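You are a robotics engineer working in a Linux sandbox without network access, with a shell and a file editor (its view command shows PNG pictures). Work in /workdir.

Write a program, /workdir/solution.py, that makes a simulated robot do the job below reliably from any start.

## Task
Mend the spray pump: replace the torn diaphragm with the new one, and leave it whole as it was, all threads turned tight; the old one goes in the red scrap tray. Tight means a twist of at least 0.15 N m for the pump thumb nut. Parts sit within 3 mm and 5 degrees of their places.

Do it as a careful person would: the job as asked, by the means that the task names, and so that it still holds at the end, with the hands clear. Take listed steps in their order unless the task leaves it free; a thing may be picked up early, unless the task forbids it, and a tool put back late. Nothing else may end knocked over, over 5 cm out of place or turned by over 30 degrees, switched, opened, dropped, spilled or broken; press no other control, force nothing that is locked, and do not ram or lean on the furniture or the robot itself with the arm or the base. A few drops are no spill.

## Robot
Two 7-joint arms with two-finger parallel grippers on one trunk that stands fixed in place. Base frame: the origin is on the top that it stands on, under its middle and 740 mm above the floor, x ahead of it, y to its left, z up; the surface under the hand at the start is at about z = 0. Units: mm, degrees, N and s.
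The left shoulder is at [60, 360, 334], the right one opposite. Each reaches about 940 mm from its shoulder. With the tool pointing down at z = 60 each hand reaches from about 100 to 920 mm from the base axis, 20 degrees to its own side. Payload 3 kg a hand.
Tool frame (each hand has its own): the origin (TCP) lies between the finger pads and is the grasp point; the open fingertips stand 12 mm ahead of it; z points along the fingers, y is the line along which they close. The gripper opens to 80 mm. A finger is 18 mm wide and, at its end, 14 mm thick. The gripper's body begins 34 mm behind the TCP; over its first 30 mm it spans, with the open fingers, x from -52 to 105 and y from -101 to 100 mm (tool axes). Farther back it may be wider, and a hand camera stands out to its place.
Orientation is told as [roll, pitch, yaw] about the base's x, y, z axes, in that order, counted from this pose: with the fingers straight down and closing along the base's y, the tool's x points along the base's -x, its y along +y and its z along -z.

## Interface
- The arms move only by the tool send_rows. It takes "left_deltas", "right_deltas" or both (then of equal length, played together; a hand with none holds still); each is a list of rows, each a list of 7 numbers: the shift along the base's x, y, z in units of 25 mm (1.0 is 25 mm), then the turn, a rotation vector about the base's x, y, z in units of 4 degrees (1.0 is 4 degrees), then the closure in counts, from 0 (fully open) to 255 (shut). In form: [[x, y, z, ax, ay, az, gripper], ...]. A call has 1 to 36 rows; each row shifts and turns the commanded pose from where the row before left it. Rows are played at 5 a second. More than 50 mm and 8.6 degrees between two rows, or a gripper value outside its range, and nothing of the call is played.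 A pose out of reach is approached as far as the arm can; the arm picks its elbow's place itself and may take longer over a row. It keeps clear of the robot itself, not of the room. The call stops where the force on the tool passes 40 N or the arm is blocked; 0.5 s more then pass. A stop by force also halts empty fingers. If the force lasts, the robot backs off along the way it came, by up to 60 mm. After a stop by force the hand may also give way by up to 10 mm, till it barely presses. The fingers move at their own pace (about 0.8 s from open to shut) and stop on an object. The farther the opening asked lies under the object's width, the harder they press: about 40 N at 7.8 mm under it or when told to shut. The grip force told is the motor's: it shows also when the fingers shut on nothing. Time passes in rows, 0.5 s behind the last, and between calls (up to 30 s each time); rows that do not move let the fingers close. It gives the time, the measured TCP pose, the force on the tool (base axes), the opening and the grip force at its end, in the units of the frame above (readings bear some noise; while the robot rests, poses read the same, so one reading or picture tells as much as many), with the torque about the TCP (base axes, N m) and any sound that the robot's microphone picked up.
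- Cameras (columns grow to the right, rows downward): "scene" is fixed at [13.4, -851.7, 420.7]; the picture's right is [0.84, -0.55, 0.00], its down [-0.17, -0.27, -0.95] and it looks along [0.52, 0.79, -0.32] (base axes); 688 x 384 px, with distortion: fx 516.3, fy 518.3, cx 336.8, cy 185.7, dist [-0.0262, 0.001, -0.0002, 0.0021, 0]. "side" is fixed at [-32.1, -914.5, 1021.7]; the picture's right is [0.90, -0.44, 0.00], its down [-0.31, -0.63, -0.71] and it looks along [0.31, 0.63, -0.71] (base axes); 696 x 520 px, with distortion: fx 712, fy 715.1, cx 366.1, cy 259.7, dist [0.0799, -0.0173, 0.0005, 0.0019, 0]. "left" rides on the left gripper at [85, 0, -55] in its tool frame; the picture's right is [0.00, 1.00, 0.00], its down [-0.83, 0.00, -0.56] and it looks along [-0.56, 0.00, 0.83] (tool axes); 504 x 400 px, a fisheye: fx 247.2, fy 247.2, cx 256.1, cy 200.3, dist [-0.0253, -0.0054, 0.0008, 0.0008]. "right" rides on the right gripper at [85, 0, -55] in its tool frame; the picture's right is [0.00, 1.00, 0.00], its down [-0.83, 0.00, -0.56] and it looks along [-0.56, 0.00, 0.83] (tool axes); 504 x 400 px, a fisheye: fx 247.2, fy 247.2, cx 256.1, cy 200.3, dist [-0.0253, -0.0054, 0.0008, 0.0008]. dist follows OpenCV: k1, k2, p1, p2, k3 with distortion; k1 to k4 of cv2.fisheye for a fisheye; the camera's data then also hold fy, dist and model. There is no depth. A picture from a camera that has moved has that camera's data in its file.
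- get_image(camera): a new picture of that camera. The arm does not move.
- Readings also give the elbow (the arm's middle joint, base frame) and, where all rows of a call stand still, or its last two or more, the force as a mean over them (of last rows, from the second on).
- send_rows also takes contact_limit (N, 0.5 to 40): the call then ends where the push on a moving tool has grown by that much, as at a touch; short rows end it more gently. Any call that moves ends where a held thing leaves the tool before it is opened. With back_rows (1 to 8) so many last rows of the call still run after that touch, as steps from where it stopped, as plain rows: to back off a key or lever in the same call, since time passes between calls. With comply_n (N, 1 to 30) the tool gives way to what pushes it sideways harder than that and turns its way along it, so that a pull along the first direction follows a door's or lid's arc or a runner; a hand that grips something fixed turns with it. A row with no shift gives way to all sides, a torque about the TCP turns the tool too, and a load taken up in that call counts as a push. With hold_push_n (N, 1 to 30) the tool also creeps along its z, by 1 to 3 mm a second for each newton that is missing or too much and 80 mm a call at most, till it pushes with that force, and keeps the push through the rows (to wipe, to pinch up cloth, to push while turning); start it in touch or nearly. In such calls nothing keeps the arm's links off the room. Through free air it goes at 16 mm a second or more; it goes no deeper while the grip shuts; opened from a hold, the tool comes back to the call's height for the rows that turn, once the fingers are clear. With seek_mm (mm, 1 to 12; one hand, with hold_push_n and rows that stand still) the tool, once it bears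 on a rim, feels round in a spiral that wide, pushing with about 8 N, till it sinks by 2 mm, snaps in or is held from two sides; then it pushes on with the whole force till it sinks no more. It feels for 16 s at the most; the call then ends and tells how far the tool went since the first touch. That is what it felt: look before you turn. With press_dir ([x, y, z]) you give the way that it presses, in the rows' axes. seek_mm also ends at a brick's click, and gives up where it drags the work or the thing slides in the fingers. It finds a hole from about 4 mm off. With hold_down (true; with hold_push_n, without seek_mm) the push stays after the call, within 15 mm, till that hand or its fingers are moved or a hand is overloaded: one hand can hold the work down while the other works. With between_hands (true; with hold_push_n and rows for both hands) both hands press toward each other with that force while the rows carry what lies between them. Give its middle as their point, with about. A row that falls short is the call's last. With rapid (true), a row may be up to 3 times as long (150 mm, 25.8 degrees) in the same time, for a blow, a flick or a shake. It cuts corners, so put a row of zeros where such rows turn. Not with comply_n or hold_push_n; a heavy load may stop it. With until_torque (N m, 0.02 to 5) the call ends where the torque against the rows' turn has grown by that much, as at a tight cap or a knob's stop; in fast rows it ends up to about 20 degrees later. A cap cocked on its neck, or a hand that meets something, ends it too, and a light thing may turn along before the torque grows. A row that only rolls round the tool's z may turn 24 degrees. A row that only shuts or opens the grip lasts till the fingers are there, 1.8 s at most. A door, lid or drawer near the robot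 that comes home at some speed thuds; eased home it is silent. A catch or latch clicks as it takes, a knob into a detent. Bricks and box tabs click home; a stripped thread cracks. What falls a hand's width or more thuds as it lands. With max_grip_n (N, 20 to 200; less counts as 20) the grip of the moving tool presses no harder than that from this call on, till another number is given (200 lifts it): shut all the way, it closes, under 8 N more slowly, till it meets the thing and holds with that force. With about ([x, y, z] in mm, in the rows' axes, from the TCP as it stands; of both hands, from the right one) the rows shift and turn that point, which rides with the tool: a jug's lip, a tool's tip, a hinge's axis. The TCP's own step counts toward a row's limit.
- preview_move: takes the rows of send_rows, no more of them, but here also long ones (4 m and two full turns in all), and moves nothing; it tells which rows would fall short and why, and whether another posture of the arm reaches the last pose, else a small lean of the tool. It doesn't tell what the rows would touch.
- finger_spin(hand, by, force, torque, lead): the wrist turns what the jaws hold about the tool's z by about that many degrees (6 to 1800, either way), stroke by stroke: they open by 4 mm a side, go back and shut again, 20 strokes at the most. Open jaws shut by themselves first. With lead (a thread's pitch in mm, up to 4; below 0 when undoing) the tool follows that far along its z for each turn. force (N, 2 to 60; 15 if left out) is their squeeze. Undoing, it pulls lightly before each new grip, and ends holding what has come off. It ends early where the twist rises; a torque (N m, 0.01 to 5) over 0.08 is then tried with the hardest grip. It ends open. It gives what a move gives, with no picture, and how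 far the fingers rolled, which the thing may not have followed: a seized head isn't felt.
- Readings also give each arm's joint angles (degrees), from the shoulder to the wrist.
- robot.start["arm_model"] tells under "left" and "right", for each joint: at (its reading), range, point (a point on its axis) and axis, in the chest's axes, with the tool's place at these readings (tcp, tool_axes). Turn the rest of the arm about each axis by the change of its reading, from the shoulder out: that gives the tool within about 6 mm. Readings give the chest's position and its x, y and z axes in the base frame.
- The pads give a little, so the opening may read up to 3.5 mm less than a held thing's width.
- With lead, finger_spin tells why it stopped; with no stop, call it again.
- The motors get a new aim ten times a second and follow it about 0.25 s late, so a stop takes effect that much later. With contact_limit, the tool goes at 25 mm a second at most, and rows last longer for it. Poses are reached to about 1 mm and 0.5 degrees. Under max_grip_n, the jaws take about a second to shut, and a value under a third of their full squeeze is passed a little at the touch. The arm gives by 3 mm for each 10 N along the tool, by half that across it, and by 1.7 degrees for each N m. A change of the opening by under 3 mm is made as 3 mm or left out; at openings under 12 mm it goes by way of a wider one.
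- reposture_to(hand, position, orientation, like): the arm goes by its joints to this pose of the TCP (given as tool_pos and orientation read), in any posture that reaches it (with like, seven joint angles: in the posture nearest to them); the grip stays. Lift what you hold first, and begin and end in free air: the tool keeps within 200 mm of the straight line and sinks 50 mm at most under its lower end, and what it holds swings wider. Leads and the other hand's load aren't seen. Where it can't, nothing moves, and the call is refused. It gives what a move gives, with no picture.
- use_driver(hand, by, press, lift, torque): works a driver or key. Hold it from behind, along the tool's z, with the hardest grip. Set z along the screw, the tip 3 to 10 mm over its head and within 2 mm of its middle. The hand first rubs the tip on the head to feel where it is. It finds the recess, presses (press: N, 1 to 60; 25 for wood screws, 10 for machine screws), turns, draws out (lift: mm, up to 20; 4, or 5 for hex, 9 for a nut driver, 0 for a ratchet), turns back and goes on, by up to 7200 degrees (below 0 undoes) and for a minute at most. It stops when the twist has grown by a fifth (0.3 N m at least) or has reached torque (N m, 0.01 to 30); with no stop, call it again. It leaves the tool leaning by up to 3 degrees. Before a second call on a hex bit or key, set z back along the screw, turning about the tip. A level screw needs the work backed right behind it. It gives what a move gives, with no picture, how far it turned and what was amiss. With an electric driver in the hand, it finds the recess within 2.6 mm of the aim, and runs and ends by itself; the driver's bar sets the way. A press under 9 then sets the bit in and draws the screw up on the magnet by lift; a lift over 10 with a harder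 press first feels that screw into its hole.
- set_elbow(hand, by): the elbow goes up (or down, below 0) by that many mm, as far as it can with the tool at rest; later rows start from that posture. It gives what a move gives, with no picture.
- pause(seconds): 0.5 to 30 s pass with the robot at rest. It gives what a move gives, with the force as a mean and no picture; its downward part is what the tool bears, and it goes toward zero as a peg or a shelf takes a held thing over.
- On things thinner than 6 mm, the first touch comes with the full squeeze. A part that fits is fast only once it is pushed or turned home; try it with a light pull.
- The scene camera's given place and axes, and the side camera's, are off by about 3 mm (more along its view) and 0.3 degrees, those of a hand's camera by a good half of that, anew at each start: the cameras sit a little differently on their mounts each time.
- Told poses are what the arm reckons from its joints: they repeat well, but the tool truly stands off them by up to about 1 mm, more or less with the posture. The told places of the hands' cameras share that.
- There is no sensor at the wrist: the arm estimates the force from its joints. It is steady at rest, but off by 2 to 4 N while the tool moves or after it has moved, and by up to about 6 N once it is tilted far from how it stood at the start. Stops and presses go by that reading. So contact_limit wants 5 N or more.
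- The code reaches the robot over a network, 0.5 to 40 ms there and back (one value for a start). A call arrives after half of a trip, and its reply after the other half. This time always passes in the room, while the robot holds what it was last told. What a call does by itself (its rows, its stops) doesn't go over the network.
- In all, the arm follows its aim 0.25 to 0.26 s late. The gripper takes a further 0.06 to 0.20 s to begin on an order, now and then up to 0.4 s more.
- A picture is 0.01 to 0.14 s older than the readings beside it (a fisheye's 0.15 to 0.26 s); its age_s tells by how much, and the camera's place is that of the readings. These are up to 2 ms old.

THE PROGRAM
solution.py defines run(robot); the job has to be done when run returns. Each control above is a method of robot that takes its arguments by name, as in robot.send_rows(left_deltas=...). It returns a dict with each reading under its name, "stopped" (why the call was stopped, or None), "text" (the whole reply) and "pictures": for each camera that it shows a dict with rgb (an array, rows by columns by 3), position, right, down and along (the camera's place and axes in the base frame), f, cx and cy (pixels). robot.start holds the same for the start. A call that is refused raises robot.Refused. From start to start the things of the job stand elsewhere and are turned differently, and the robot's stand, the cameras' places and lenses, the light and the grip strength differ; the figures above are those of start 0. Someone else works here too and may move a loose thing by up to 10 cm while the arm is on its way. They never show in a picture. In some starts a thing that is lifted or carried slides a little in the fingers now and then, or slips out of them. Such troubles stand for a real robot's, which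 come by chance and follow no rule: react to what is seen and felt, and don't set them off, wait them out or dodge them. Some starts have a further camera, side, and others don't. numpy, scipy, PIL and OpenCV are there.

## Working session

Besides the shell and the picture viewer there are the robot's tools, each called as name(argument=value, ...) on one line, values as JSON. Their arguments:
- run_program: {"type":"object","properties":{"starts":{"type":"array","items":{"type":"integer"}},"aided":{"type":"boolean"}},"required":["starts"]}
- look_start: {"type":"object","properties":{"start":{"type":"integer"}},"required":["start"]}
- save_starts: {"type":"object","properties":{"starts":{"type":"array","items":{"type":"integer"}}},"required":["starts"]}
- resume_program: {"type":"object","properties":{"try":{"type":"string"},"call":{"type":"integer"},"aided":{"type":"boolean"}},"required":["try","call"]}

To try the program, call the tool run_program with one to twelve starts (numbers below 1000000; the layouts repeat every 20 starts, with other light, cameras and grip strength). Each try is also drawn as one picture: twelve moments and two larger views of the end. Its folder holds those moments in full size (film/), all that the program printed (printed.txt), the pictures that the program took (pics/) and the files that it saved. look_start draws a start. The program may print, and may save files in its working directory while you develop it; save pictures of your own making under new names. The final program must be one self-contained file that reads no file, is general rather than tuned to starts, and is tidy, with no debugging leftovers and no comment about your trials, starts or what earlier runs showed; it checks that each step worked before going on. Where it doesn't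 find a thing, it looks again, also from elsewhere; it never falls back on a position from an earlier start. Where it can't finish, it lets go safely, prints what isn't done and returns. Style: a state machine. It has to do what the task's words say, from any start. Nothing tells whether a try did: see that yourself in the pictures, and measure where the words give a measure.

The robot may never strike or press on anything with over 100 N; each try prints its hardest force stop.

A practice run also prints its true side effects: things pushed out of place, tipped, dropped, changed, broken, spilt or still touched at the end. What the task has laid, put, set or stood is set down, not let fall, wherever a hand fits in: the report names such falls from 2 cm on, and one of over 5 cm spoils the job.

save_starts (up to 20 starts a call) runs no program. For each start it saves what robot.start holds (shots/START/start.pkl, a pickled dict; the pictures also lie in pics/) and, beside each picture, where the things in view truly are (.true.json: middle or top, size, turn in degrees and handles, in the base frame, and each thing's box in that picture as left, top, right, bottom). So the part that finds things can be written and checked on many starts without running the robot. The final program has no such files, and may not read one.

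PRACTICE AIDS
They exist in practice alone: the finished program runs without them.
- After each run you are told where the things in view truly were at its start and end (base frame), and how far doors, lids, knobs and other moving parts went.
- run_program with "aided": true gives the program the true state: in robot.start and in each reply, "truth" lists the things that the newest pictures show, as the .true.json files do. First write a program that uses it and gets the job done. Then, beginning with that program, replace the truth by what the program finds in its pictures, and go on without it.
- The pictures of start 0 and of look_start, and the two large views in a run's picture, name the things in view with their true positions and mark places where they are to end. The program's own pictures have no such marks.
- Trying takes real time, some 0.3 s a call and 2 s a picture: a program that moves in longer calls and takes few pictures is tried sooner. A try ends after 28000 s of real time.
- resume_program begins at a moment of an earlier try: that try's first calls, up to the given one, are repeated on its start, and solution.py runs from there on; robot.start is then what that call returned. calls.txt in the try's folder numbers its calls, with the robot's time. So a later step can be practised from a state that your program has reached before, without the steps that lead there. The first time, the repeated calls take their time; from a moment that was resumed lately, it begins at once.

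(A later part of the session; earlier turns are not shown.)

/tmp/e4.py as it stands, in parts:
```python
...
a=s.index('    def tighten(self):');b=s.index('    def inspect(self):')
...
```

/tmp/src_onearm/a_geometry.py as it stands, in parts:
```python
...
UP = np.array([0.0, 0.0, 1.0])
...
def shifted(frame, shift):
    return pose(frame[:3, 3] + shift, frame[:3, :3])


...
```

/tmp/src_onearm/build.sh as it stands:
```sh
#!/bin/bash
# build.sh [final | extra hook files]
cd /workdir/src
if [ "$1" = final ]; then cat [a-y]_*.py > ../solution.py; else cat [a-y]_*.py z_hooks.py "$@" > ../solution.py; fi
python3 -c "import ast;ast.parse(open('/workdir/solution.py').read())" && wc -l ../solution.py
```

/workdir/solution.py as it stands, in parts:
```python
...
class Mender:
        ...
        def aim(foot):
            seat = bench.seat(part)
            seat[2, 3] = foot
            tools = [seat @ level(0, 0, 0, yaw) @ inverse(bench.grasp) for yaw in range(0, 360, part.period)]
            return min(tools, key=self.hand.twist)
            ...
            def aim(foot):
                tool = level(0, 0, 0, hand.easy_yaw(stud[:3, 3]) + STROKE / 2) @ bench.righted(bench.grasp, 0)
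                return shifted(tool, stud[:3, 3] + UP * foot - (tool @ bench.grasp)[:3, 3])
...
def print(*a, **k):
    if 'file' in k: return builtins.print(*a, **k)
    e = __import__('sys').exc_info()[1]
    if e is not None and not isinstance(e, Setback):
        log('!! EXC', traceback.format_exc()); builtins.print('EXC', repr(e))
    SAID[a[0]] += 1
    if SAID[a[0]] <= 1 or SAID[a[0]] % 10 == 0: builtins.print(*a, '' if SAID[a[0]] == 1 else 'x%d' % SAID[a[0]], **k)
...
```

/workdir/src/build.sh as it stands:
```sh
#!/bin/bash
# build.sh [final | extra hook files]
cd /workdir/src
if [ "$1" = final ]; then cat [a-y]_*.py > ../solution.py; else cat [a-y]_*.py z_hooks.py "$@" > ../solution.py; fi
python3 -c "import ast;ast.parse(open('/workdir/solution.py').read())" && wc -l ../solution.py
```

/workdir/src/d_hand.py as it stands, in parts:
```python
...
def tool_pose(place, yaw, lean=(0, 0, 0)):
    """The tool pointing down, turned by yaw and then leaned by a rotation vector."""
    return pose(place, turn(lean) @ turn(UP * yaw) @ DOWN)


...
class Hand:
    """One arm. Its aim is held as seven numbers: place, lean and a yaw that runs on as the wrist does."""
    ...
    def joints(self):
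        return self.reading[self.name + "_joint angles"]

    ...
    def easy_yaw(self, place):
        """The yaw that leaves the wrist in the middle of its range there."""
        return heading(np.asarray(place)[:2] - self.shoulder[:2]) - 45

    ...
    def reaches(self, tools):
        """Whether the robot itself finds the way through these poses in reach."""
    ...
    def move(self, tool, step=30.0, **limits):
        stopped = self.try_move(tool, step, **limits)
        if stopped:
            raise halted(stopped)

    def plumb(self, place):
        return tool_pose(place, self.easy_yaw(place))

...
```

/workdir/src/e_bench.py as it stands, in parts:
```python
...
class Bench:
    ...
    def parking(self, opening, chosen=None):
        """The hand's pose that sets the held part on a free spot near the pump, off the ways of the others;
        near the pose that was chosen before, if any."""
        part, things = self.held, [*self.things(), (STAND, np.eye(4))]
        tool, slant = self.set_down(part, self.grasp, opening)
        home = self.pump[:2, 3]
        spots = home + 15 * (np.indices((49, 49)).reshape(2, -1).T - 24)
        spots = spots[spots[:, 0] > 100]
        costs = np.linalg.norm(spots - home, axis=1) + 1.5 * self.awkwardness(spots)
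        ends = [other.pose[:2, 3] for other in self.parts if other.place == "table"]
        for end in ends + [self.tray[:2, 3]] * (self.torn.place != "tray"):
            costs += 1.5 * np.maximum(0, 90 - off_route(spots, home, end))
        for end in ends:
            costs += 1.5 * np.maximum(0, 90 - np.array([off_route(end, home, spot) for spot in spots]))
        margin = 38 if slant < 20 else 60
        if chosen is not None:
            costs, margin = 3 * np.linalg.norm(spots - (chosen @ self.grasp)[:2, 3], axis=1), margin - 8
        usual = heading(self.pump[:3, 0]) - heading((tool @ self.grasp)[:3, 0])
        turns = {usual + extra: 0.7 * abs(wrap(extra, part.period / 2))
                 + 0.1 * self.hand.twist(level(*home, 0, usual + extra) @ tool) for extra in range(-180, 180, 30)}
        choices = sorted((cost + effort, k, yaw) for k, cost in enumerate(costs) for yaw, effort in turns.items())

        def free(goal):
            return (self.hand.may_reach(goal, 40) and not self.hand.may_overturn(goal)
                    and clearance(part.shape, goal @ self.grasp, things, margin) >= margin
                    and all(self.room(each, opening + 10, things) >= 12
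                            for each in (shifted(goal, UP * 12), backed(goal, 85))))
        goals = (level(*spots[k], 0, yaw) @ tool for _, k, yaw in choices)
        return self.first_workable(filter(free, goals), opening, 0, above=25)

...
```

View /workdir/v/m.png

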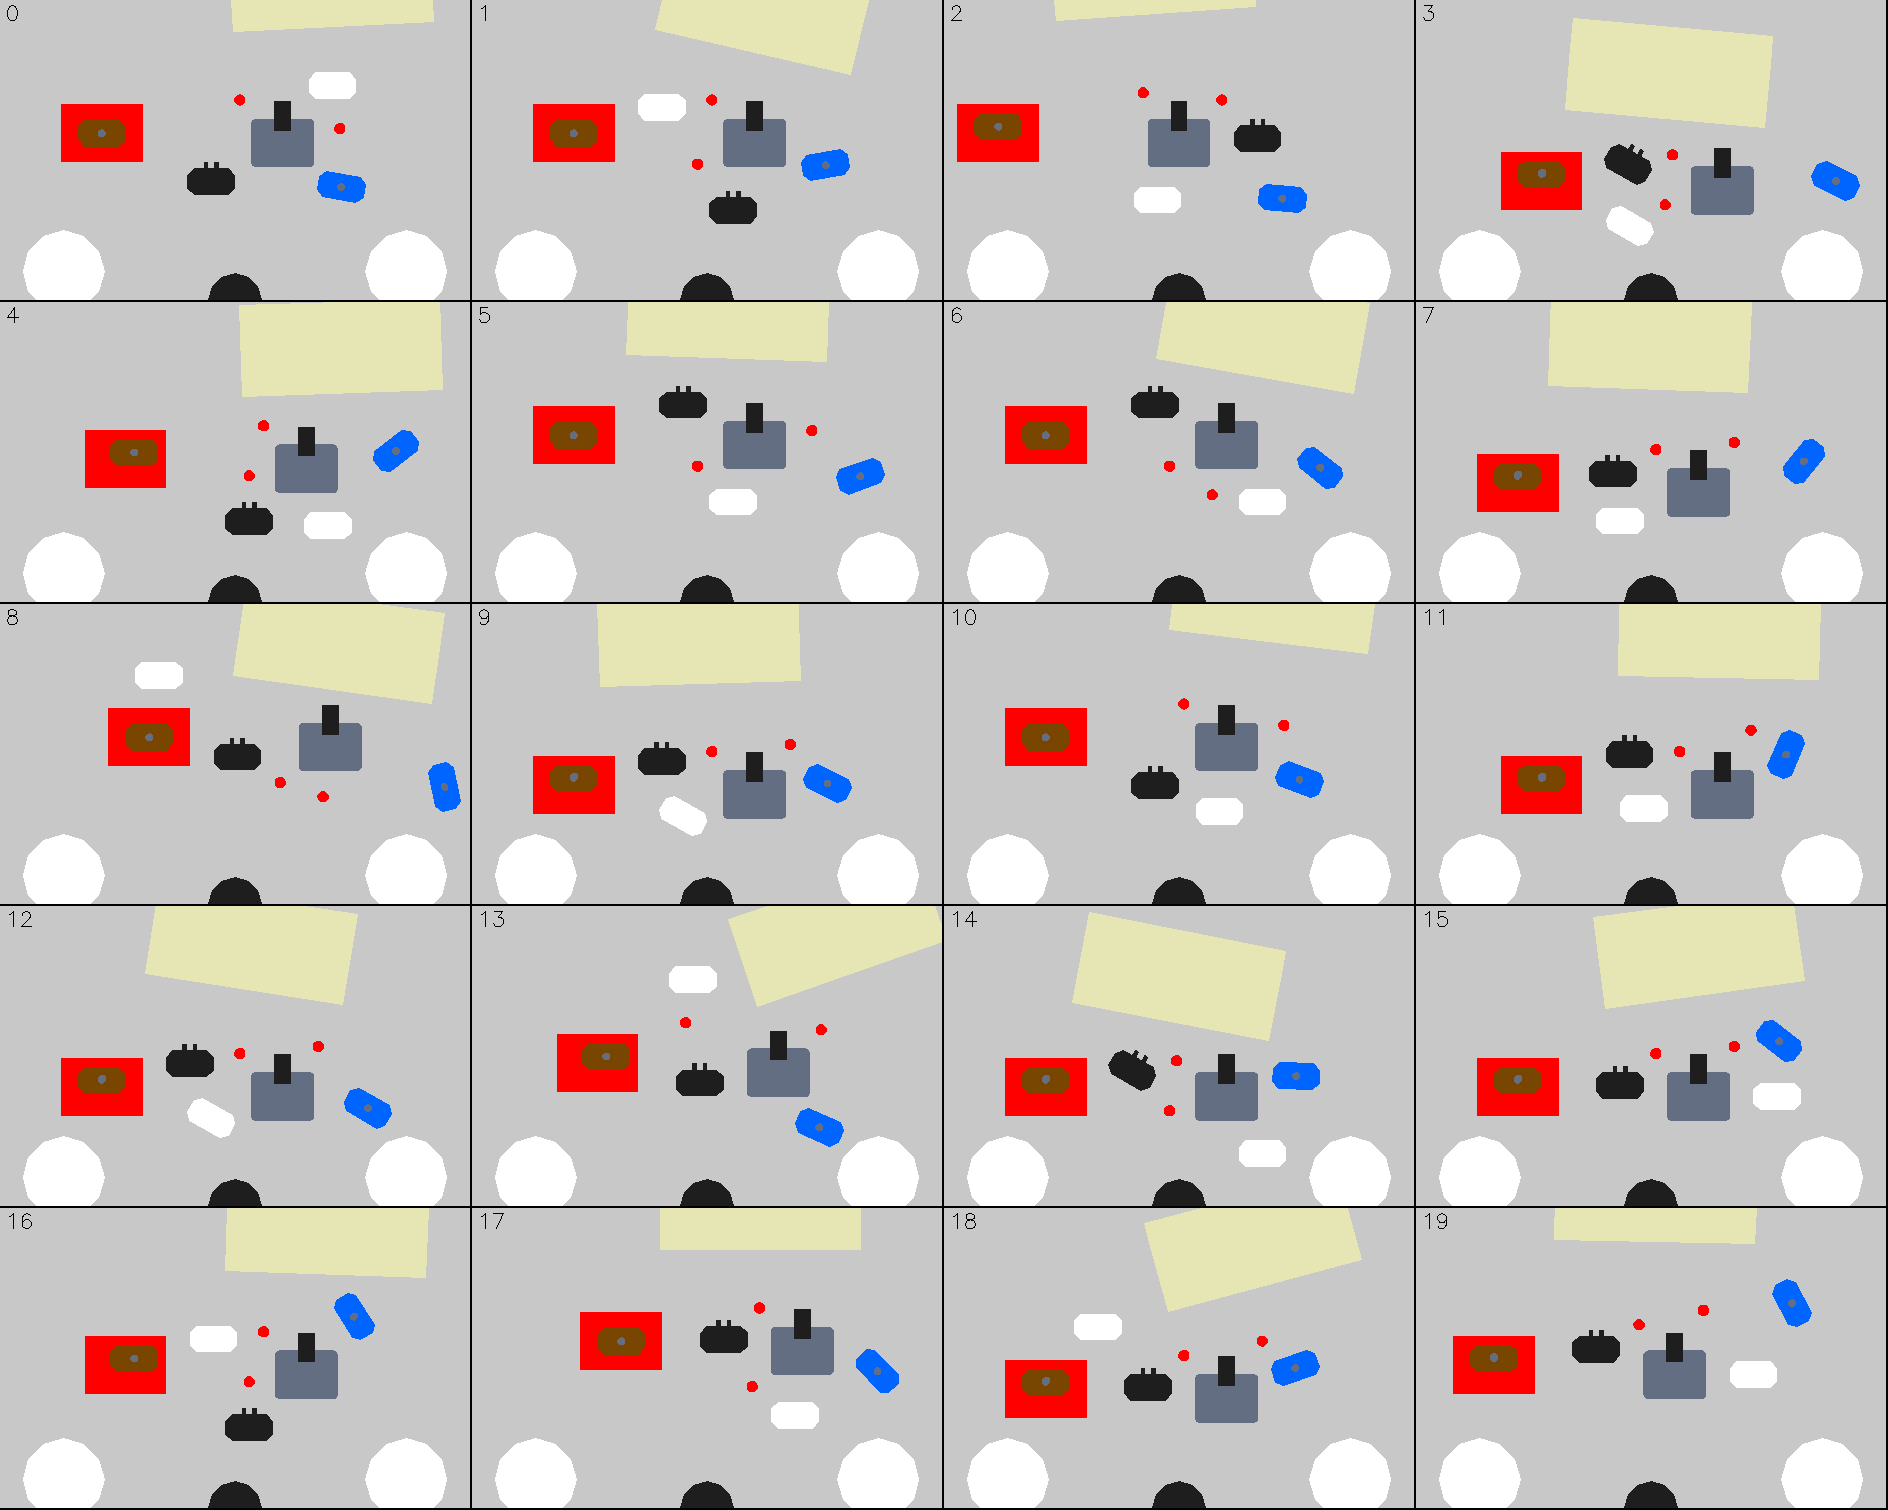

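```bash
cd /workdir/src; sed -i 's/+ 1.5 \* self.awkwardness(spots)/+ 3 * self.awkwardness(spots)/' e_bench.py; python3 t5.py | cut -c1-100 | grep -v "yyyyy"; python3 -c "
import cv2;im=cv2.imread('/workdir/v/m.png');cv2.imwrite('/workdir/v/m.png',cv2.resize(im,None,fx=.6,fy=.6,interpolation=cv2.INTER_AREA))"; ./build.sh x_drop.txt
```

```text
8 [5, array([ 0., -0.,  0.]), 'Nyyyy', array([ 247., -438.,   19.,  -13.,    7.,    0., -120.])] 1.4
12 [5, array([ 7., 17., -0.]), 'Nyyyy', array([ 206., -278.,   19.,   -4.,    4.,    0., -135.])] 3.
13 [5, array([ 0., -0.,  0.]), 'Nyyyy', array([ 166., -234.,   19.,   -9.,    5.,    0., -120.])] 2.
1874 ../solution.py
```

View /workdir/v/m.png

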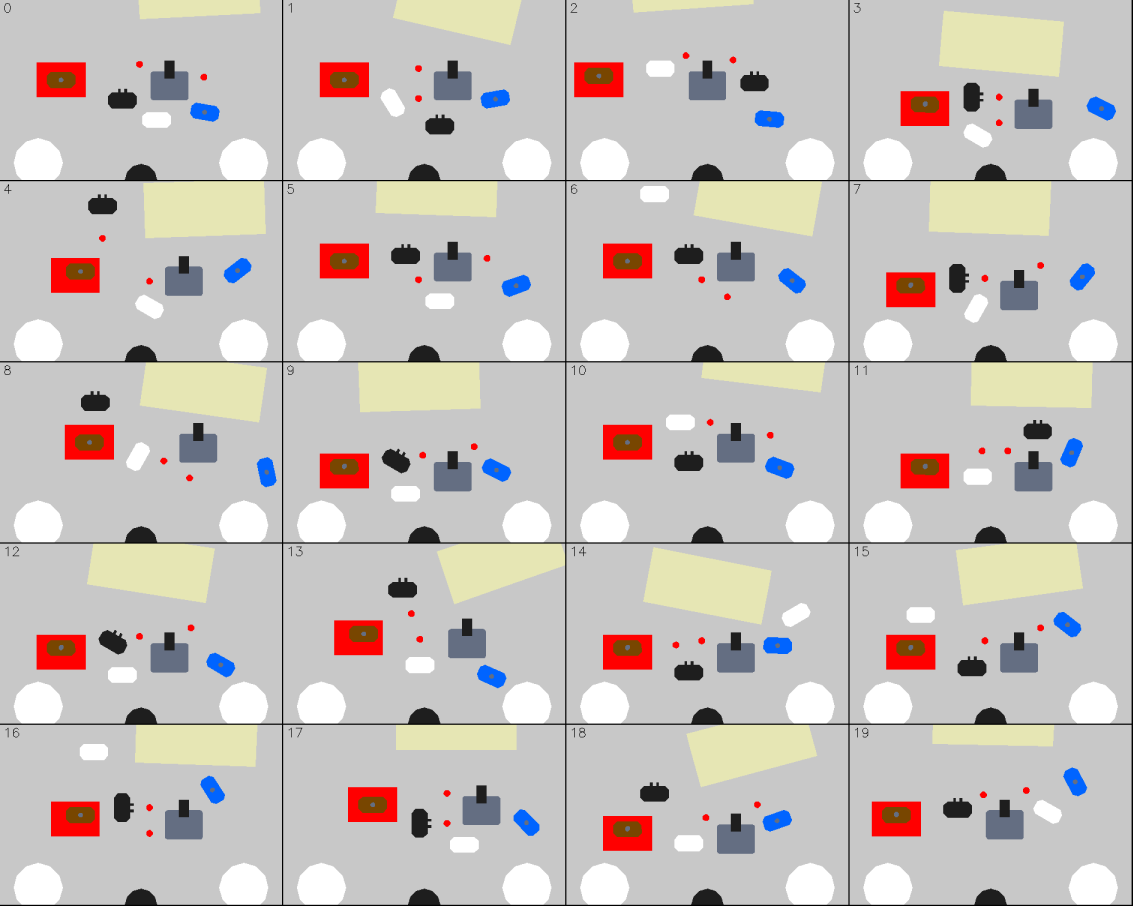

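run_program(starts=[17,18,28,29,31,32,33,34], aided=true)

```text
start 17: the program ran to its end; ended at 1006 s after 781 calls; force stops 0; side effects: none; picture: runs/034_start17/film.png
truly, at the start (base frame, mm): new diaphragm middle [287.0, -358.0, 7.0], turned 44.0 degrees; valve plate middle [330.0, -200.0, 51.0], turned -90.0 degrees; pump head middle [336.0, -200.0, 67.0], turned -90.0 degrees; pump thumb nut middle [330.0, -162.0, 76.0], turned -90.0 degrees; pump thumb nut middle [330.0, -238.0, 76.0], turned -90.0 degrees; torn diaphragm middle [330.0, -200.0, 48.0], turned -90.0 degrees; red scrap tray top [350.0, 180.0, 4.0], turned -90.0 degrees; pump leaflet middle [639.0, -113.0, 133.0], turned -90.0 degrees; scrap tray middle [350.0, 180.0, 11.0], turned -90.0 degrees
truly, at the end (base frame, mm): new diaphragm middle [331.0, -201.0, 48.0], turned 90.0 degrees; valve plate middle [330.0, -201.0, 51.0], turned -90.0 degrees; pump head middle [337.0, -201.0, 67.0], turned -90.0 degrees; pump thumb nut middle [330.0, -162.0, 76.0], turned 107.0 degrees; pump thumb nut middle [330.0, -238.0, 76.0], turned 118.0 degrees; torn diaphragm middle [350.0, 179.0, 11.0], turned -90.0 degrees; red scrap tray top [351.0, 180.0, 4.0], turned -90.0 degrees; pump leaflet middle [639.0, -113.0, 133.0], turned -90.0 degrees
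unscrew, outlet thumb nut: it slipped out of the fingers 
set_aside, outlet thumb nut: it slipped out of the fingers 
fit, new diaphragm: it slipped out of the fingers 
screw_on, inlet thumb nut: it slipped out of the fingers 
The pump is mended and the torn diaphragm lies in the tray.

start 18: the program ran to its end; ended at 1044 s after 718 calls; force stops 0; side effects: none; picture: runs/034_start18/film.png
truly, at the start (base frame, mm): new diaphragm middle [294.0, -244.0, 7.0], turned -70.0 degrees; valve plate middle [230.0, -100.0, 51.0], turned -90.0 degrees; pump head middle [237.0, -100.0, 67.0], turned -90.0 degrees; pump thumb nut middle [230.0, -62.0, 76.0], turned -90.0 degrees; pump thumb nut middle [230.0, -138.0, 76.0], turned -90.0 degrees; torn diaphragm middle [230.0, -100.0, 48.0], turned -90.0 degrees; red scrap tray top [250.0, 280.0, 4.0], turned -90.0 degrees; pump leaflet middle [560.0, -155.0, 133.0], turned -75.0 degrees
truly, at the end (base frame, mm): new diaphragm middle [230.0, -101.0, 48.0], turned -90.0 degrees; valve plate middle [230.0, -100.0, 51.0], turned -90.0 degrees; pump head middle [236.0, -100.0, 67.0], turned -90.0 degrees; pump thumb nut middle [230.0, -62.0, 76.0], turned -48.0 degrees; pump thumb nut middle [230.0, -138.0, 76.0], turned -113.0 degrees; torn diaphragm middle [265.0, 279.0, 11.0], turned -89.0 degrees; red scrap tray top [251.0, 279.0, 4.0], turned -90.0 degrees; pump leaflet middle [560.0, -155.0, 133.0], turned -75.0 degrees
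set_aside, valve plate: it slipped out of the fingers 
discard, torn diaphragm: it slipped out of the fingers 
fit, valve plate: it slipped out of the fingers 
The pump is mended and the torn diaphragm lies in the tray.

start 28: the program ran to its end; ended at 756 s after 641 calls; force stops 0; side effects: none; picture: runs/034_start28/film.png
truly, at the start (base frame, mm): new diaphragm middle [246.0, -440.0, 7.0], turned -169.0 degrees; valve plate middle [330.0, -200.0, 51.0], turned -90.0 degrees; pump head middle [337.0, -200.0, 67.0], turned -90.0 degrees; pump thumb nut middle [330.0, -162.0, 76.0], turned -90.0 degrees; pump thumb nut middle [330.0, -238.0, 76.0], turned -90.0 degrees; torn diaphragm middle [330.0, -200.0, 48.0], turned -90.0 degrees; red scrap tray top [350.0, 180.0, 4.0], turned -90.0 degrees; pump leaflet middle [545.0, -218.0, 133.0], turned -98.0 degrees; scrap tray middle [350.0, 180.0, 11.0], turned -90.0 degrees
truly, at the end (base frame, mm): new diaphragm middle [246.0, -440.0, 7.0], turned -169.0 degrees; valve plate middle [301.0, 10.0, 6.0], turned -46.0 degrees; pump head middle [495.0, 145.0, 10.0], turned -90.0 degrees; pump thumb nut middle [285.0, -80.0, 14.0], turned 33.0 degrees; pump thumb nut middle [225.0, -170.0, 14.0], turned 90.0 degrees; torn diaphragm middle [351.0, 180.0, 11.0], turned -90.0 degrees; red scrap tray top [350.0, 180.0, 4.0], turned -90.0 degrees; pump leaflet middle [545.0, -218.0, 133.0], turned -98.0 degrees
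set_aside, pump head: it slipped out of the fingers 
set_aside, valve plate: it slipped out of the fingers 
discard, torn diaphragm: it slipped out of the fingers 
fit, new diaphragm: there was no way to take hold of it 
find, new diaphragm: it is not to be seen 
find, new diaphragm: the arm stopped: out of reach 
choose, pump: the arm stopped: out of reach 
choose, pump: the arm stopped: out of reach x10
choose, pump: the arm stopped: out of reach x20
choose, pump: the arm stopped: out of reach x30
Not done: the inlet thumb nut is not on the pump; the outlet thumb nut is not on the pump; the pump head is not on the pump; the valve plate is not on the pump; the new diaphragm is not on the pump; the inlet thumb nut is not tight; the outlet thumb nut is not tight.

start 29: the program ran to its end; ended at 1081 s after 765 calls; force stops 0; side effects: none; picture: runs/034_start29/film.png
truly, at the start (base frame, mm): new diaphragm middle [253.0, -253.0, 7.0], turned 64.0 degrees; valve plate middle [230.0, -100.0, 51.0], turned -90.0 degrees; pump head middle [237.0, -100.0, 67.0], turned -90.0 degrees; pump thumb nut middle [230.0, -62.0, 76.0], turned -90.0 degrees; pump thumb nut middle [230.0, -138.0, 76.0], turned -90.0 degrees; torn diaphragm middle [230.0, -100.0, 48.0], turned -90.0 degrees; red scrap tray top [250.0, 280.0, 4.0], turned -90.0 degrees; pump leaflet middle [559.0, 17.0, 133.0], turned -88.0 degrees
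truly, at the end (base frame, mm): new diaphragm middle [230.0, -100.0, 48.0], turned 90.0 degrees; valve plate middle [230.0, -101.0, 51.0], turned -90.0 degrees; pump head middle [237.0, -101.0, 67.0], turned -90.0 degrees; pump thumb nut middle [230.0, -62.0, 76.0], turned 176.0 degrees; pump thumb nut middle [230.0, -138.0, 76.0], turned -110.0 degrees; torn diaphragm middle [263.0, 279.0, 11.0], turned -89.0 degrees; red scrap tray top [251.0, 279.0, 4.0], turned -90.0 degrees; pump leaflet middle [559.0, 17.0, 133.0], turned -88.0 degrees
set_aside, pump head: it slipped out of the fingers 
fit, pump head: it slipped out of the fingers 
screw_on, inlet thumb nut: it slipped out of the fingers 
The pump is mended and the torn diaphragm lies in the tray.

start 31: the program ran to its end; ended at 1131 s after 834 calls; force stops 0; side effects: none; picture: runs/034_start31/film.png
truly, at the start (base frame, mm): new diaphragm middle [314.0, -284.0, 7.0], turned 157.0 degrees; valve plate middle [230.0, -150.0, 51.0], turned -90.0 degrees; pump head middle [236.0, -150.0, 67.0], turned -90.0 degrees; pump thumb nut middle [230.0, -112.0, 76.0], turned -90.0 degrees; pump thumb nut middle [230.0, -188.0, 76.0], turned -90.0 degrees; torn diaphragm middle [230.0, -150.0, 48.0], turned -90.0 degrees; red scrap tray top [250.0, 230.0, 4.0], turned -90.0 degrees; pump leaflet middle [572.0, -144.0, 133.0], turned -91.0 degrees
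truly, at the end (base frame, mm): new diaphragm middle [230.0, -150.0, 48.0], turned 90.0 degrees; valve plate middle [229.0, -151.0, 51.0], turned -90.0 degrees; pump head middle [237.0, -151.0, 67.0], turned -90.0 degrees; pump thumb nut middle [230.0, -112.0, 76.0], turned -21.0 degrees; pump thumb nut middle [230.0, -188.0, 76.0], turned -145.0 degrees; torn diaphragm middle [265.0, 212.0, 11.0], turned -90.0 degrees; red scrap tray top [251.0, 229.0, 4.0], turned -90.0 degrees; pump leaflet middle [572.0, -144.0, 133.0], turned -91.0 degrees
unscrew, inlet thumb nut: it slipped out of the fingers 
set_aside, inlet thumb nut: it slipped out of the fingers 
fit, valve plate: it slipped out of the fingers 
fit, pump head: it slipped out of the fingers 
set_aside, pump head: it slipped out of the fingers 
screw_on, inlet thumb nut: it slipped out of the fingers 
The pump is mended and the torn diaphragm lies in the tray.

start 32: the program ran to its end; ended at 896 s after 646 calls; force stops 0; side effects: none; picture: runs/034_start32/film.png
truly, at the start (base frame, mm): new diaphragm middle [205.0, -279.0, 7.0], turned -120.0 degrees; valve plate middle [230.0, -100.0, 51.0], turned -90.0 degrees; pump head middle [237.0, -100.0, 67.0], turned -90.0 degrees; pump thumb nut middle [230.0, -62.0, 76.0], turned -90.0 degrees; pump thumb nut middle [230.0, -138.0, 76.0], turned -90.0 degrees; torn diaphragm middle [230.0, -100.0, 48.0], turned -90.0 degrees; red scrap tray top [250.0, 280.0, 4.0], turned -90.0 degrees; pump leaflet middle [550.0, -34.0, 133.0], turned -99.0 degrees
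truly, at the end (base frame, mm): new diaphragm middle [231.0, -101.0, 48.0], turned -90.0 degrees; valve plate middle [230.0, -101.0, 51.0], turned -90.0 degrees; pump head middle [237.0, -101.0, 67.0], turned -90.0 degrees; pump thumb nut middle [230.0, -62.0, 76.0], turned 118.0 degrees; pump thumb nut middle [230.0, -138.0, 76.0], turned 3.0 degrees; torn diaphragm middle [264.0, 281.0, 11.0], turned -91.0 degrees; red scrap tray top [251.0, 280.0, 4.0], turned -90.0 degrees; pump leaflet middle [550.0, -34.0, 133.0], turned -99.0 degrees
unscrew, inlet thumb nut: it slipped out of the fingers 
set_aside, pump head: it slipped out of the fingers 
fit, new diaphragm: it slipped out of the fingers 
fit, valve plate: it slipped out of the fingers 
The pump is mended and the torn diaphragm lies in the tray.

start 33: the program ran to its end; ended at 1162 s after 831 calls; force stops 0; side effects: none; picture: runs/034_start33/film.png
truly, at the start (base frame, mm): new diaphragm middle [165.0, -236.0, 7.0], turned -114.0 degrees; valve plate middle [280.0, -150.0, 51.0], turned -90.0 degrees; pump head middle [287.0, -150.0, 67.0], turned -90.0 degrees; pump thumb nut middle [280.0, -112.0, 76.0], turned -90.0 degrees; pump thumb nut middle [280.0, -188.0, 76.0], turned -90.0 degrees; torn diaphragm middle [280.0, -150.0, 48.0], turned -90.0 degrees; red scrap tray top [300.0, 230.0, 4.0], turned -90.0 degrees; pump leaflet middle [579.0, -274.0, 133.0], turned -71.0 degrees; scrap tray middle [300.0, 230.0, 11.0], turned -90.0 degrees
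truly, at the end (base frame, mm): new diaphragm middle [280.0, -150.0, 48.0], turned 90.0 degrees; valve plate middle [280.0, -151.0, 51.0], turned -90.0 degrees; pump head middle [286.0, -151.0, 67.0], turned -90.0 degrees; pump thumb nut middle [280.0, -112.0, 76.0], turned 56.0 degrees; pump thumb nut middle [280.0, -188.0, 76.0], turned -151.0 degrees; torn diaphragm middle [314.0, 212.0, 11.0], turned -90.0 degrees; red scrap tray top [300.0, 230.0, 4.0], turned -90.0 degrees; pump leaflet middle [579.0, -274.0, 133.0], turned -71.0 degrees
unscrew, outlet thumb nut: it slipped out of the fingers 
set_aside, pump head: it slipped out of the fingers 
set_aside, valve plate: it slipped out of the fingers 
discard, torn diaphragm: it slipped out of the fingers 
fit, new diaphragm: it slipped out of the fingers 
set_aside, new diaphragm: there was no way to take hold of it 
fit, pump head: the fingers met something on the way in 
screw_on, outlet thumb nut: it slipped out of the fingers 
The pump is mended and the torn diaphragm lies in the tray.

start 34: the program ran to its end; ended at 2453 s after 1623 calls; force stops 0; side effects: none; picture: runs/034_start34/film.png
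truly, at the start (base frame, mm): new diaphragm middle [273.0, -246.0, 7.0], turned -92.0 degrees; valve plate middle [230.0, -100.0, 51.0], turned -90.0 degrees; pump head middle [237.0, -100.0, 67.0], turned -90.0 degrees; pump thumb nut middle [230.0, -62.0, 76.0], turned -90.0 degrees; pump thumb nut middle [230.0, -138.0, 76.0], turned -90.0 degrees; torn diaphragm middle [230.0, -100.0, 48.0], turned -90.0 degrees; red scrap tray top [250.0, 280.0, 4.0], turned -90.0 degrees; pump leaflet middle [481.0, 0.0, 133.0], turned -101.0 degrees
truly, at the end (base frame, mm): new diaphragm middle [273.0, -246.0, 7.0], turned -92.0 degrees; valve plate middle [230.0, -100.0, 51.0], turned -90.0 degrees; pump head middle [207.0, -232.0, 10.0], turned 82.0 degrees; pump thumb nut middle [291.0, 20.0, 14.0], turned 28.0 degrees; pump thumb nut middle [251.0, -24.0, 14.0], turned 90.0 degrees; torn diaphragm middle [230.0, -100.0, 49.0], turned -90.0 degrees; red scrap tray top [250.0, 281.0, 4.0], turned -90.0 degrees; pump leaflet middle [481.0, 0.0, 133.0], turned -101.0 degrees
unscrew, outlet thumb nut: it slipped out of the fingers 
set_aside, pump head: it slipped out of the fingers 
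set_aside, pump head: there was no way to take hold of it 
find, pump head: it is not to be seen 
set_aside, pump head: there is no room to set it down 
regroup, pump head: there is no room to set it down 
regroup, pump head: it slipped out of the fingers 
find, pump head: it is not to be seen x10
regroup, pump head: the arm stopped: out of reach 
set_aside, pump head: the arm stopped: out of reach 
choose, pump: the arm stopped: out of reach 
Not done: the torn diaphragm is not in the tray; the inlet thumb nut is not on the pump; the outlet thumb nut is not on the pump; the pump head is not on the pump; the new diaphragm is not on the pump; the inlet thumb nut is not tight; the outlet thumb nut is not tight.
```

```bash
cd /workdir/runs; grep -m3 "no way" -B3 -A26 034_start28/log.txt | grep -v see_seated | cut -c1-200 | head -34
```

```text
  454.5   #44 see_unmoved torn diaphragm True ag 0.93 tray [350.3 179.1   3.9] yaw -89.9 tilt 0.1
  454.5 == fit new diaphragm table 
  454.5   any_grip None
  454.5 !! SETBACK there was no way to take hold of it
  454.5 == regroup new diaphragm table 
  471.4 == find new diaphragm lost !! RIGHT
  482.6   #47 see_level new diaphragm False ag 0.63 lost [ 248.9 -439.2   -0.3] yaw 11.4 tilt 0.1
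  482.6   #47 see_anyhow new diaphragm False ag 0.63 lost [ 248.9 -439.2   -0.3] yaw 11.4 tilt 0.1
  482.6   !! truth [([246.0, -440.0, 7.0], -169.0, 0)] | seen [ 248.9 -439.2    6.2] lost
  514.4   #53 see_anyhow new diaphragm True ag 0.84 astray [ 239.9 -404.    33.3] yaw 7.2 tilt 84.7
  534.8   #58 see_level new diaphragm False ag 0.55 lost [ 239.9 -404.    33.3] yaw 7.2 tilt 84.7
  534.8   #58 see_anyhow new diaphragm False ag 0.55 lost [ 239.9 -404.    33.3] yaw 7.2 tilt 84.7
  534.8   !! truth [([246.0, -440.0, 7.0], -169.0, 0)] | seen [ 240.7 -410.4   33.9] lost
  534.8 !! SETBACK it is not to be seen
  534.8 == regroup new diaphragm lost !! RIGHT
  556.0 == find new diaphragm lost 
  570.4   #61 see_level new diaphragm True ag 0.93 table [ 246.5 -439.1    0.5] yaw 11.2 tilt 0.1
  570.4   #61 see_anyhow new diaphragm True ag 0.93 table [ 246.5 -439.1    0.5] yaw 11.2 tilt 0.1
  570.4   !! truth [([246.0, -440.0, 7.0], -169.0, 0)] | seen [ 246.5 -439.1    7. ] table
  570.4 == fit new diaphragm table 
  570.4   any_grip None
  570.4   !! shove (array([ 316.5, -439.1,   19. ,  -25. ,    0. ,    0. ,  -90. ]), array([ 282.5, -439.1,   19. ]))
  585.8   touch 9 False [ 316.4 -438.7   19.1] short 0.4 F [-0.7, 0.7, 0.3]
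  588.2   touch 10 False [ 282.3 -439.4   19.4] short 0.5 F [0.6, 0.4, -0.4]
  590.5   touch 20 False [ 290.4 -438.8   59.1] short 0.3 F [0.7, 0.4, -1.1]
  590.5 !! SETBACK there was no way to take hold of it
  590.5 == regroup new diaphragm table 
  609.5 == find new diaphragm lost !! RIGHT
  622.5   #64 see_level new diaphragm False ag 0.60 lost [ 212.3 -439.4    0.9] yaw 11.2 tilt 0.1
  622.5   #64 see_anyhow new diaphragm False ag 0.60 lost [ 212.3 -439.4    0.9] yaw 11.2 tilt 0.1
  622.5   !! truth [([246.0, -440.0, 7.0], -169.0, 0)] | seen [ 212.3 -439.4    7.4] lost
  654.4   #70 see_level new diaphragm True ag 0.91 table [ 244.5 -439.1   -0. ] yaw -169.1 tilt 0.0
  654.4   #70 see_anyhow new diaphragm True ag 0.91 table [ 244.5 -439.1   -0. ] yaw -169.1 tilt 0.0
  676.9   #75 see_level new diaphragm False ag 0.55 lost [ 244.5 -439.1   -0. ] yaw -169.1 tilt 0.0
```

```bash
cd /workdir/runs; awk '/INJECT drop of pump head/{c++} c>=1' 034_start34/log.txt | grep -v "see_seated\|see_level\|see_unmoved.*nut" | cut -c1-170 | head -75
```

```text
  257.8 !! INJECT drop of pump head [210.6 -35.   96.4]
  257.8 !! SETBACK it slipped out of the fingers
  257.8 == regroup pump head lost 
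  260.6 == find pump head lost 
  272.4   #21 see_anyhow pump head True ag 0.25 astray [136.5 -20.8  20.9] yaw -127.5 tilt 179.3
  272.4   !! truth [([131.0, -17.0, 10.0], -128.0, 180)] | seen [131.3 -16.8  11. ] astray
  297.6   #26 see_anyhow pump head True ag 0.64 astray [136.5 -20.7  20.8] yaw -127.4 tilt 179.3
  297.6   !! truth [([131.0, -17.0, 10.0], -128.0, 180)] | seen [131.3 -16.7  10.9] astray
  297.6 == set_aside pump head astray 
  297.6   any_grip (array([ 156.3,    5.1,   27.4,  -23.4,   18.7,    0. , -127.2]), 54, 'slant', 75)
  313.8   #27 see_unmoved pump head True ag 0.88 astray [135.7 -21.   20. ] yaw -127.4 tilt 179.5
  313.8   any_grip None
  313.8 !! SETBACK there was no way to take hold of it
  313.8 == regroup pump head astray 
  330.9 == find pump head lost !! RIGHT
  344.2   #30 see_anyhow pump head False ag 0.23 lost [135.7 -21.   20. ] yaw -127.4 tilt 179.5
  344.2   !! truth [([131.0, -17.0, 10.0], -128.0, 180)] | seen [130.6 -17.1  10.1] lost
  375.6   #36 see_anyhow pump head False ag 0.36 lost [135.7 -21.   20. ] yaw -127.4 tilt 179.5
  375.6 !! SETBACK it is not to be seen
  375.6 == regroup pump head lost !! RIGHT
  402.2 == find outlet thumb nut lost 
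  414.8   #39 see_anyhow outlet thumb nut True ag 0.84 table [251.1 -23.6   0.3] yaw 31.5 tilt 0.0
  414.8   !! truth [([291.0, 20.0, 14.0], 28.0, 0), ([251.0, -24.0, 14.0], 90.0, 0)] | seen [251.1 -23.6  13.8] table
  414.8 == find pump head lost 
  432.2   #42 see_anyhow pump head True ag 0.50 astray [136.2 -20.7  20.5] yaw -127.5 tilt 179.3
  432.2   !! truth [([131.0, -17.0, 10.0], -128.0, 180)] | seen [131.1 -16.7  10.5] astray
  432.2 == set_aside pump head astray 
  432.2   any_grip (array([ 156.1,    5.1,   27.1,  -23.4,   18.8,    0. , -127.4]), 54, 'slant', 75)
  445.0   #43 see_unmoved pump head True ag 0.86 astray [135.8 -21.   20. ] yaw -127.4 tilt 179.7
  445.0   any_grip None
  445.0   !! shove (array([180.1,  32.4,  19. ,   0. ,  -0. ,   0. , -45. ]), array([156.1,   8.3,  19. ]))
  453.7   touch 9 False [179.9  32.3  18.9] short 0.3 F [0.3, 1.5, -0.3]
  456.0   touch 10 False [156.1   8.8  19.2] short 0.5 F [0.2, -0.4, -0.9]
  458.3   touch 20 False [161.3  14.1  58.3] short 0.8 F [-0.3, 0.4, -2.0]
  458.3 !! SETBACK there was no way to take hold of it
  458.3 == regroup pump head astray 
  475.6 == find pump head lost !! RIGHT
  487.5   #46 see_anyhow pump head False ag 0.22 lost [111.7 -44.6  20.2] yaw -127.4 tilt 179.7
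  487.5   !! truth [([110.0, -36.0, 10.0], -130.0, 180)] | seen [106.6 -40.7  10.3] lost
  520.2   #52 see_anyhow pump head False ag 0.36 lost [111.7 -44.6  20.2] yaw -127.4 tilt 179.7
  520.2 !! SETBACK it is not to be seen
  520.2 == regroup pump head lost !! RIGHT
  549.1 == find pump head lost 
  561.3   #55 see_anyhow pump head True ag 0.26 astray [115.9 -40.   20.7] yaw -130.3 tilt 179.5
  561.3   !! truth [([110.0, -36.0, 10.0], -130.0, 180)] | seen [111.  -35.8  10.7] astray
  561.3 == set_aside pump head astray 
  561.3   any_grip None
  561.3   !! shove (array([170. , -46.4,  19.4,   0. ,  -0. ,   0. , -45. ]), array([145.9, -22.3,  19.4]))
  578.0   touch 9 False [170.3 -46.8  18.9] short 0.7 F [1.0, 2.1, 0.1]
  580.3   touch 10 False [146.4 -22.5  19.5] short 0.5 F [1.3, -0.4, -0.6]
  582.6   touch 20 False [151.4 -28.1  58.9] short 0.5 F [1.6, 1.2, -0.3]
  582.6 !! SETBACK there was no way to take hold of it
  582.6 == regroup pump head astray 
  600.3 == find pump head lost !! RIGHT
  614.9   #58 see_anyhow pump head False ag 0.24 lost [ 92.3 -16.1  20.8] yaw -130.3 tilt 179.5
  614.9   !! truth [([92.0, -29.0, 10.0], -114.0, 180)] | seen [ 87.4 -11.9  10.8] lost
  646.7   #64 see_anyhow pump head False ag 0.36 lost [ 92.3 -16.1  20.8] yaw -130.3 tilt 179.5
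  646.7 !! SETBACK it is not to be seen
  646.7 == regroup pump head lost !! RIGHT
  673.4 == find pump head lost 
  685.2   #67 see_anyhow pump head False ag 0.36 lost [ 92.3 -16.1  20.8] yaw -130.3 tilt 179.5
  685.2   !! truth [([92.0, -29.0, 10.0], -114.0, 180)] | seen [ 87.4 -11.9  10.8] lost
  723.5   #73 see_anyhow pump head False ag 0.38 lost [ 92.3 -16.1  20.8] yaw -130.3 tilt 179.5
  723.5 !! SETBACK it is not to be seen
  723.5 == regroup pump head lost 
  749.3 == find pump head lost !! RIGHT
  764.2   #76 see_anyhow pump head False ag 0.25 lost [ 92.3 -16.1  20.8] yaw -130.3 tilt 179.5
  764.2   !! truth [([92.0, -29.0, 10.0], -114.0, 180)] | seen [ 87.4 -11.9  10.8] lost
  797.4   #82 see_anyhow pump head False ag 0.35 lost [ 92.3 -16.1  20.8] yaw -130.3 tilt 179.5
  797.4 !! SETBACK it is not to be seen
  797.4 == regroup pump head lost !! RIGHT
  824.7 == find pump head lost 
  835.6   #85 see_anyhow pump head True ag 0.41 astray [ 99.2 -31.6  20.6] yaw -114.5 tilt 178.8
  835.6   !! truth [([92.0, -29.0, 10.0], -114.0, 180)] | seen [ 93.2 -28.9  10.7] astray
  835.6 == set_aside pump head astray 
```

```bash
cd /workdir/runs; grep -m3 "!! stop" -B2 -A3 034_start28/log.txt | cut -c1-220; grep "!! stop" 034_start34/log.txt | cut -c1-200 | head -8; grep -m1 "no room" -B8 034_start34/log.txt | cut -c1-200; grep "met something" -B5 034_start33/log.txt | cut -c1-200
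```

```text
  320.8   #27 grasp True ag 0.99 [ 0.4  0.1 14.3] up [  0.2  -0.2 -57.3] yaw -0.0 op 53.2
  320.8   parking [299.9   9.6  14.3   0.2   0.2  -0.  -89.9]
  322.8   !! stop stopped in row 5 (left hand): the held thing left the tool; the commanded pose is now the measured one [300.2   9.5  34.5] [] [18.5, 24.0, 28.7, 146.6, -43.4, 16.6, 20.5]
  322.8 !! SETBACK it slipped out of the fingers
  322.8 == regroup valve plate lost 
  328.4 == find valve plate lost 
--
  676.9 == regroup new diaphragm lost !! RIGHT
  697.7 == find new diaphragm lost 
  705.9   !! stop out of reach [ 280.1 -292.3  200.5] ['the arm would meet the other arm'] [28.5, 48.0, 56.3, 90.1, -42.7, 65.6, 25.8]
  705.9 !! SETBACK the arm stopped: out of reach
  705.9 == regroup new diaphragm lost 
  707.3   !! stop out of reach [ 280.2 -292.3  200.6] ['the arm would meet the other arm'] [28.5, 48.0, 56.3, 90.1, -42.6, 65.6, 25.8]
  707.3 !! SETBACK the arm stopped: out of reach
  707.3 == regroup   
  708.8   !! stop out of reach [ 280.1 -292.3  200.6] ['the arm would meet the other arm'] [28.5, 48.0, 56.3, 90.1, -42.6, 65.6, 25.8]
 1668.7   !! stop out of reach [108.6 119.8  55.9] ["the arm would meet the robot's body"] [-50.7, 93.2, 67.9, 162.6, -82.2, 83.6, -82.2]
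 2359.7   !! stop out of reach [105.3 120.1  54.8] ["the arm would meet the robot's body"] [-53.4, 98.7, 66.4, 162.9, -85.1, 88.5, -82.4]
 2444.4   !! stop out of reach [ 336.4 -165.2  338.3] ['joint 3, 7 at its end (1 is at the shoulder)'] [-133.3, 4.7, 162.6, 124.0, 8.9, 109.1, 118.6]
 2445.1   !! stop out of reach [ 336.3 -166.4  338.5] ['joint 3, 7 at its end (1 is at the shoulder)'] [-133.3, 4.9, 162.3, 124.2, 9.0, 109.0, 118.9]
 2445.8   !! stop out of reach [ 338.2 -167.   337.1] ['joint 3, 7 at its end (1 is at the shoulder)'] [-133.3, 4.7, 162.2, 124.1, 8.9, 108.8, 118.7]
 2447.5   !! stop out of reach [ 338.3 -167.8  337.1] ['joint 3, 7 at its end (1 is at the shoulder)'] [-133.3, 4.7, 162.1, 124.2, 8.8, 108.9, 118.6]
 2448.2   !! stop out of reach [ 339.4 -168.4  337.1] ['joint 3, 7 at its end (1 is at the shoulder)'] [-133.2, 4.5, 162.0, 123.9, 8.5, 108.9, 118.9]
 2449.9   !! stop out of reach [ 340.5 -168.8  336.3] ['joint 3, 7 at its end (1 is at the shoulder)'] [-133.2, 4.4, 161.9, 123.9, 8.5, 108.9, 118.7]
 1220.5 == set_aside pump head astray 
 1220.5   any_grip (array([ 139.6,    5.1,   20.5,  -26.7,   13.7,    0. , -116.3]), 54, 'slant', 75)
 1234.3   #127 see_unmoved pump head True ag 0.86 astray [126.4 -20.7  20. ] yaw -116.4 tilt 179.8
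 1234.3   any_grip (array([ 139.1,    4.8,   19.5,  -26.8,   13.5,    0. , -116.4]), 54, 'slant', 75)
 1239.3   touch 9 False [138.8   4.2  19.6] short 0.6 F [0.2, 0.3, 1.7]
 1242.5   touch 18 False [139.5   4.6  44.6] short 0.5 F [-0.6, -1.5, 0.4]
 1243.5   #128 grasp True ag 0.86 [-23.8  -0.5  12.9] up [28.6  0.6 49.7] yaw -0.8 op 53.5
 1243.5   parking None
 1243.5 !! SETBACK there is no room to set it down
  631.5   #65 see_unmoved pump head True ag 0.98 table [366.8 -51.4   0.2] yaw -90.2 tilt 0.0
  631.5   any_grip (array([366.9, -24.4,  14.2,  -0. ,  -0. ,   0. , -90.2]), 54, 'slant', 0)
  637.2   #66 see_unmoved pump head True ag 0.99 table [367.  -51.6   0.1] yaw -90.3 tilt 0.1
  637.2   any_grip (array([367.1, -24.6,  14.1,  -0. ,  -0. ,   0. , -90.3]), 54, 'slant', 0)
  641.8   touch 9 True [367.4 -25.   31.9] short 17.8 F [-2.1, 2.4, 0.5]
  641.8 !! SETBACK the fingers met something on the way in
```

```bash
cd /workdir/src; cat a_geometry.py b_shapes.py d_hand.py > ../solution.py; cat >> ../solution.py <<'EOF'
def run(robot):
    L, R = Hand(robot, 'left'), Hand(robot, 'right')
    R.move(shifted(R.tool, UP * max(0, 420 - R.aim[2]))); L.move(shifted(L.tool, UP * max(0, 380 - L.aim[2]))); L.move(L.plumb((330, 60, 380))); L.move(L.plumb((330, 0, 200)))
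    out = []
    for place, roll in (((380, -680, 420), 45), ((380, -680, 420), 0), ((60, -810, 420), 0), ((220, -780, 420), 0), ((480, -520, 600), 0), ((-150, -760, 420), 0)):
        R.move(tool_pose(place, R.easy_yaw(place) + roll))
        rows = ['%s %s' % (place, np.round(R.joints[:4]).astype(int))]
        for x in range(320, 100, -30):
            s = ''
            for y in range(-120, -541, -30):
                s += '#' if L.reaches([L.plumb((x, y, 100)), L.plumb((x, y, 19))]) else '.'
            rows.append('%d %s' % (x, s))
        out.append(rows)
    for k in (0, 3):
        for line in zip(*out[k:k + 3]): print(''.join(a.ljust(38) for a in line))
EOF
```

```text
(no output)
```

run_program(starts=[8], aided=true)

```text
start 8: the program ran to its end; ended at 29 s after 730 calls; force stops 0; side effects: none; picture: runs/035_start8/film.png
truly, at the start (base frame, mm): new diaphragm middle [246.0, -440.0, 7.0], turned -169.0 degrees; valve plate middle [330.0, -200.0, 51.0], turned -90.0 degrees; pump head middle [337.0, -200.0, 67.0], turned -90.0 degrees; pump thumb nut middle [330.0, -162.0, 76.0], turned -90.0 degrees; pump thumb nut middle [330.0, -238.0, 76.0], turned -90.0 degrees; torn diaphragm middle [330.0, -200.0, 48.0], turned -90.0 degrees; red scrap tray top [350.0, 180.0, 4.0], turned -90.0 degrees; pump leaflet middle [545.0, -218.0, 133.0], turned -98.0 degrees; scrap tray middle [350.0, 180.0, 11.0], turned -90.0 degrees
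truly, at the end (base frame, mm): new diaphragm middle [246.0, -440.0, 7.0], turned -169.0 degrees; valve plate middle [330.0, -200.0, 51.0], turned -90.0 degrees; pump head middle [337.0, -200.0, 67.0], turned -90.0 degrees; pump thumb nut middle [330.0, -162.0, 76.0], turned -90.0 degrees; pump thumb nut middle [330.0, -238.0, 76.0], turned -90.0 degrees; torn diaphragm middle [330.0, -200.0, 48.0], turned -90.0 degrees; red scrap tray top [350.0, 180.0, 4.0], turned -90.0 degrees; scrap tray middle [350.0, 180.0, 11.0], turned -90.0 degrees; pump leaflet middle [545.0, -218.0, 133.0], turned -98.0 degrees
(380, -680, 420) [-33 -20 -11 126]    (380, -680, 420) [-39 -19  -6 126]    (60, -810, 420) [-62 -22 -25 126]     
320 ##########.....                   320 ##########.....                   320 ########.......                   
290 ########.......                   290 ########.......                   290 #######........                   
260 #######........                   260 #######........                   260 #######........                   
230 ######.........                   230 ######.........                   230 #####..........                   
200 ####...........                   200 ####...........                   200 ####...........                   
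170 ###............                   170 ###............                   170 ####...........                   
140 ###............                   140 ###............                   140 ###............                   
110 ##.............                   110 ###............                   110 ###............                   
(220, -780, 420) [-51 -21 -16 127]    (480, -520, 600) [-29 -15   6  96]    (-150, -760, 420) [-69 -27 -41 126]   
320 #########......                   320 ##########.....                   320 ########.......                   
290 #######........                   290 ########.......                   290 #######........                   
260 #######........                   260 #######........                   260 #######........                   
230 ######.........                   230 ######.........                   230 #####..........                   
200 ####...........                   200 #####..........                   200 ####...........                   
170 ###............                   170 ###............                   170 ####...........                   
140 ###............                   140 ###............                   140 ###............                   
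110 ###............                   110 ##.............                   110 ###............
```

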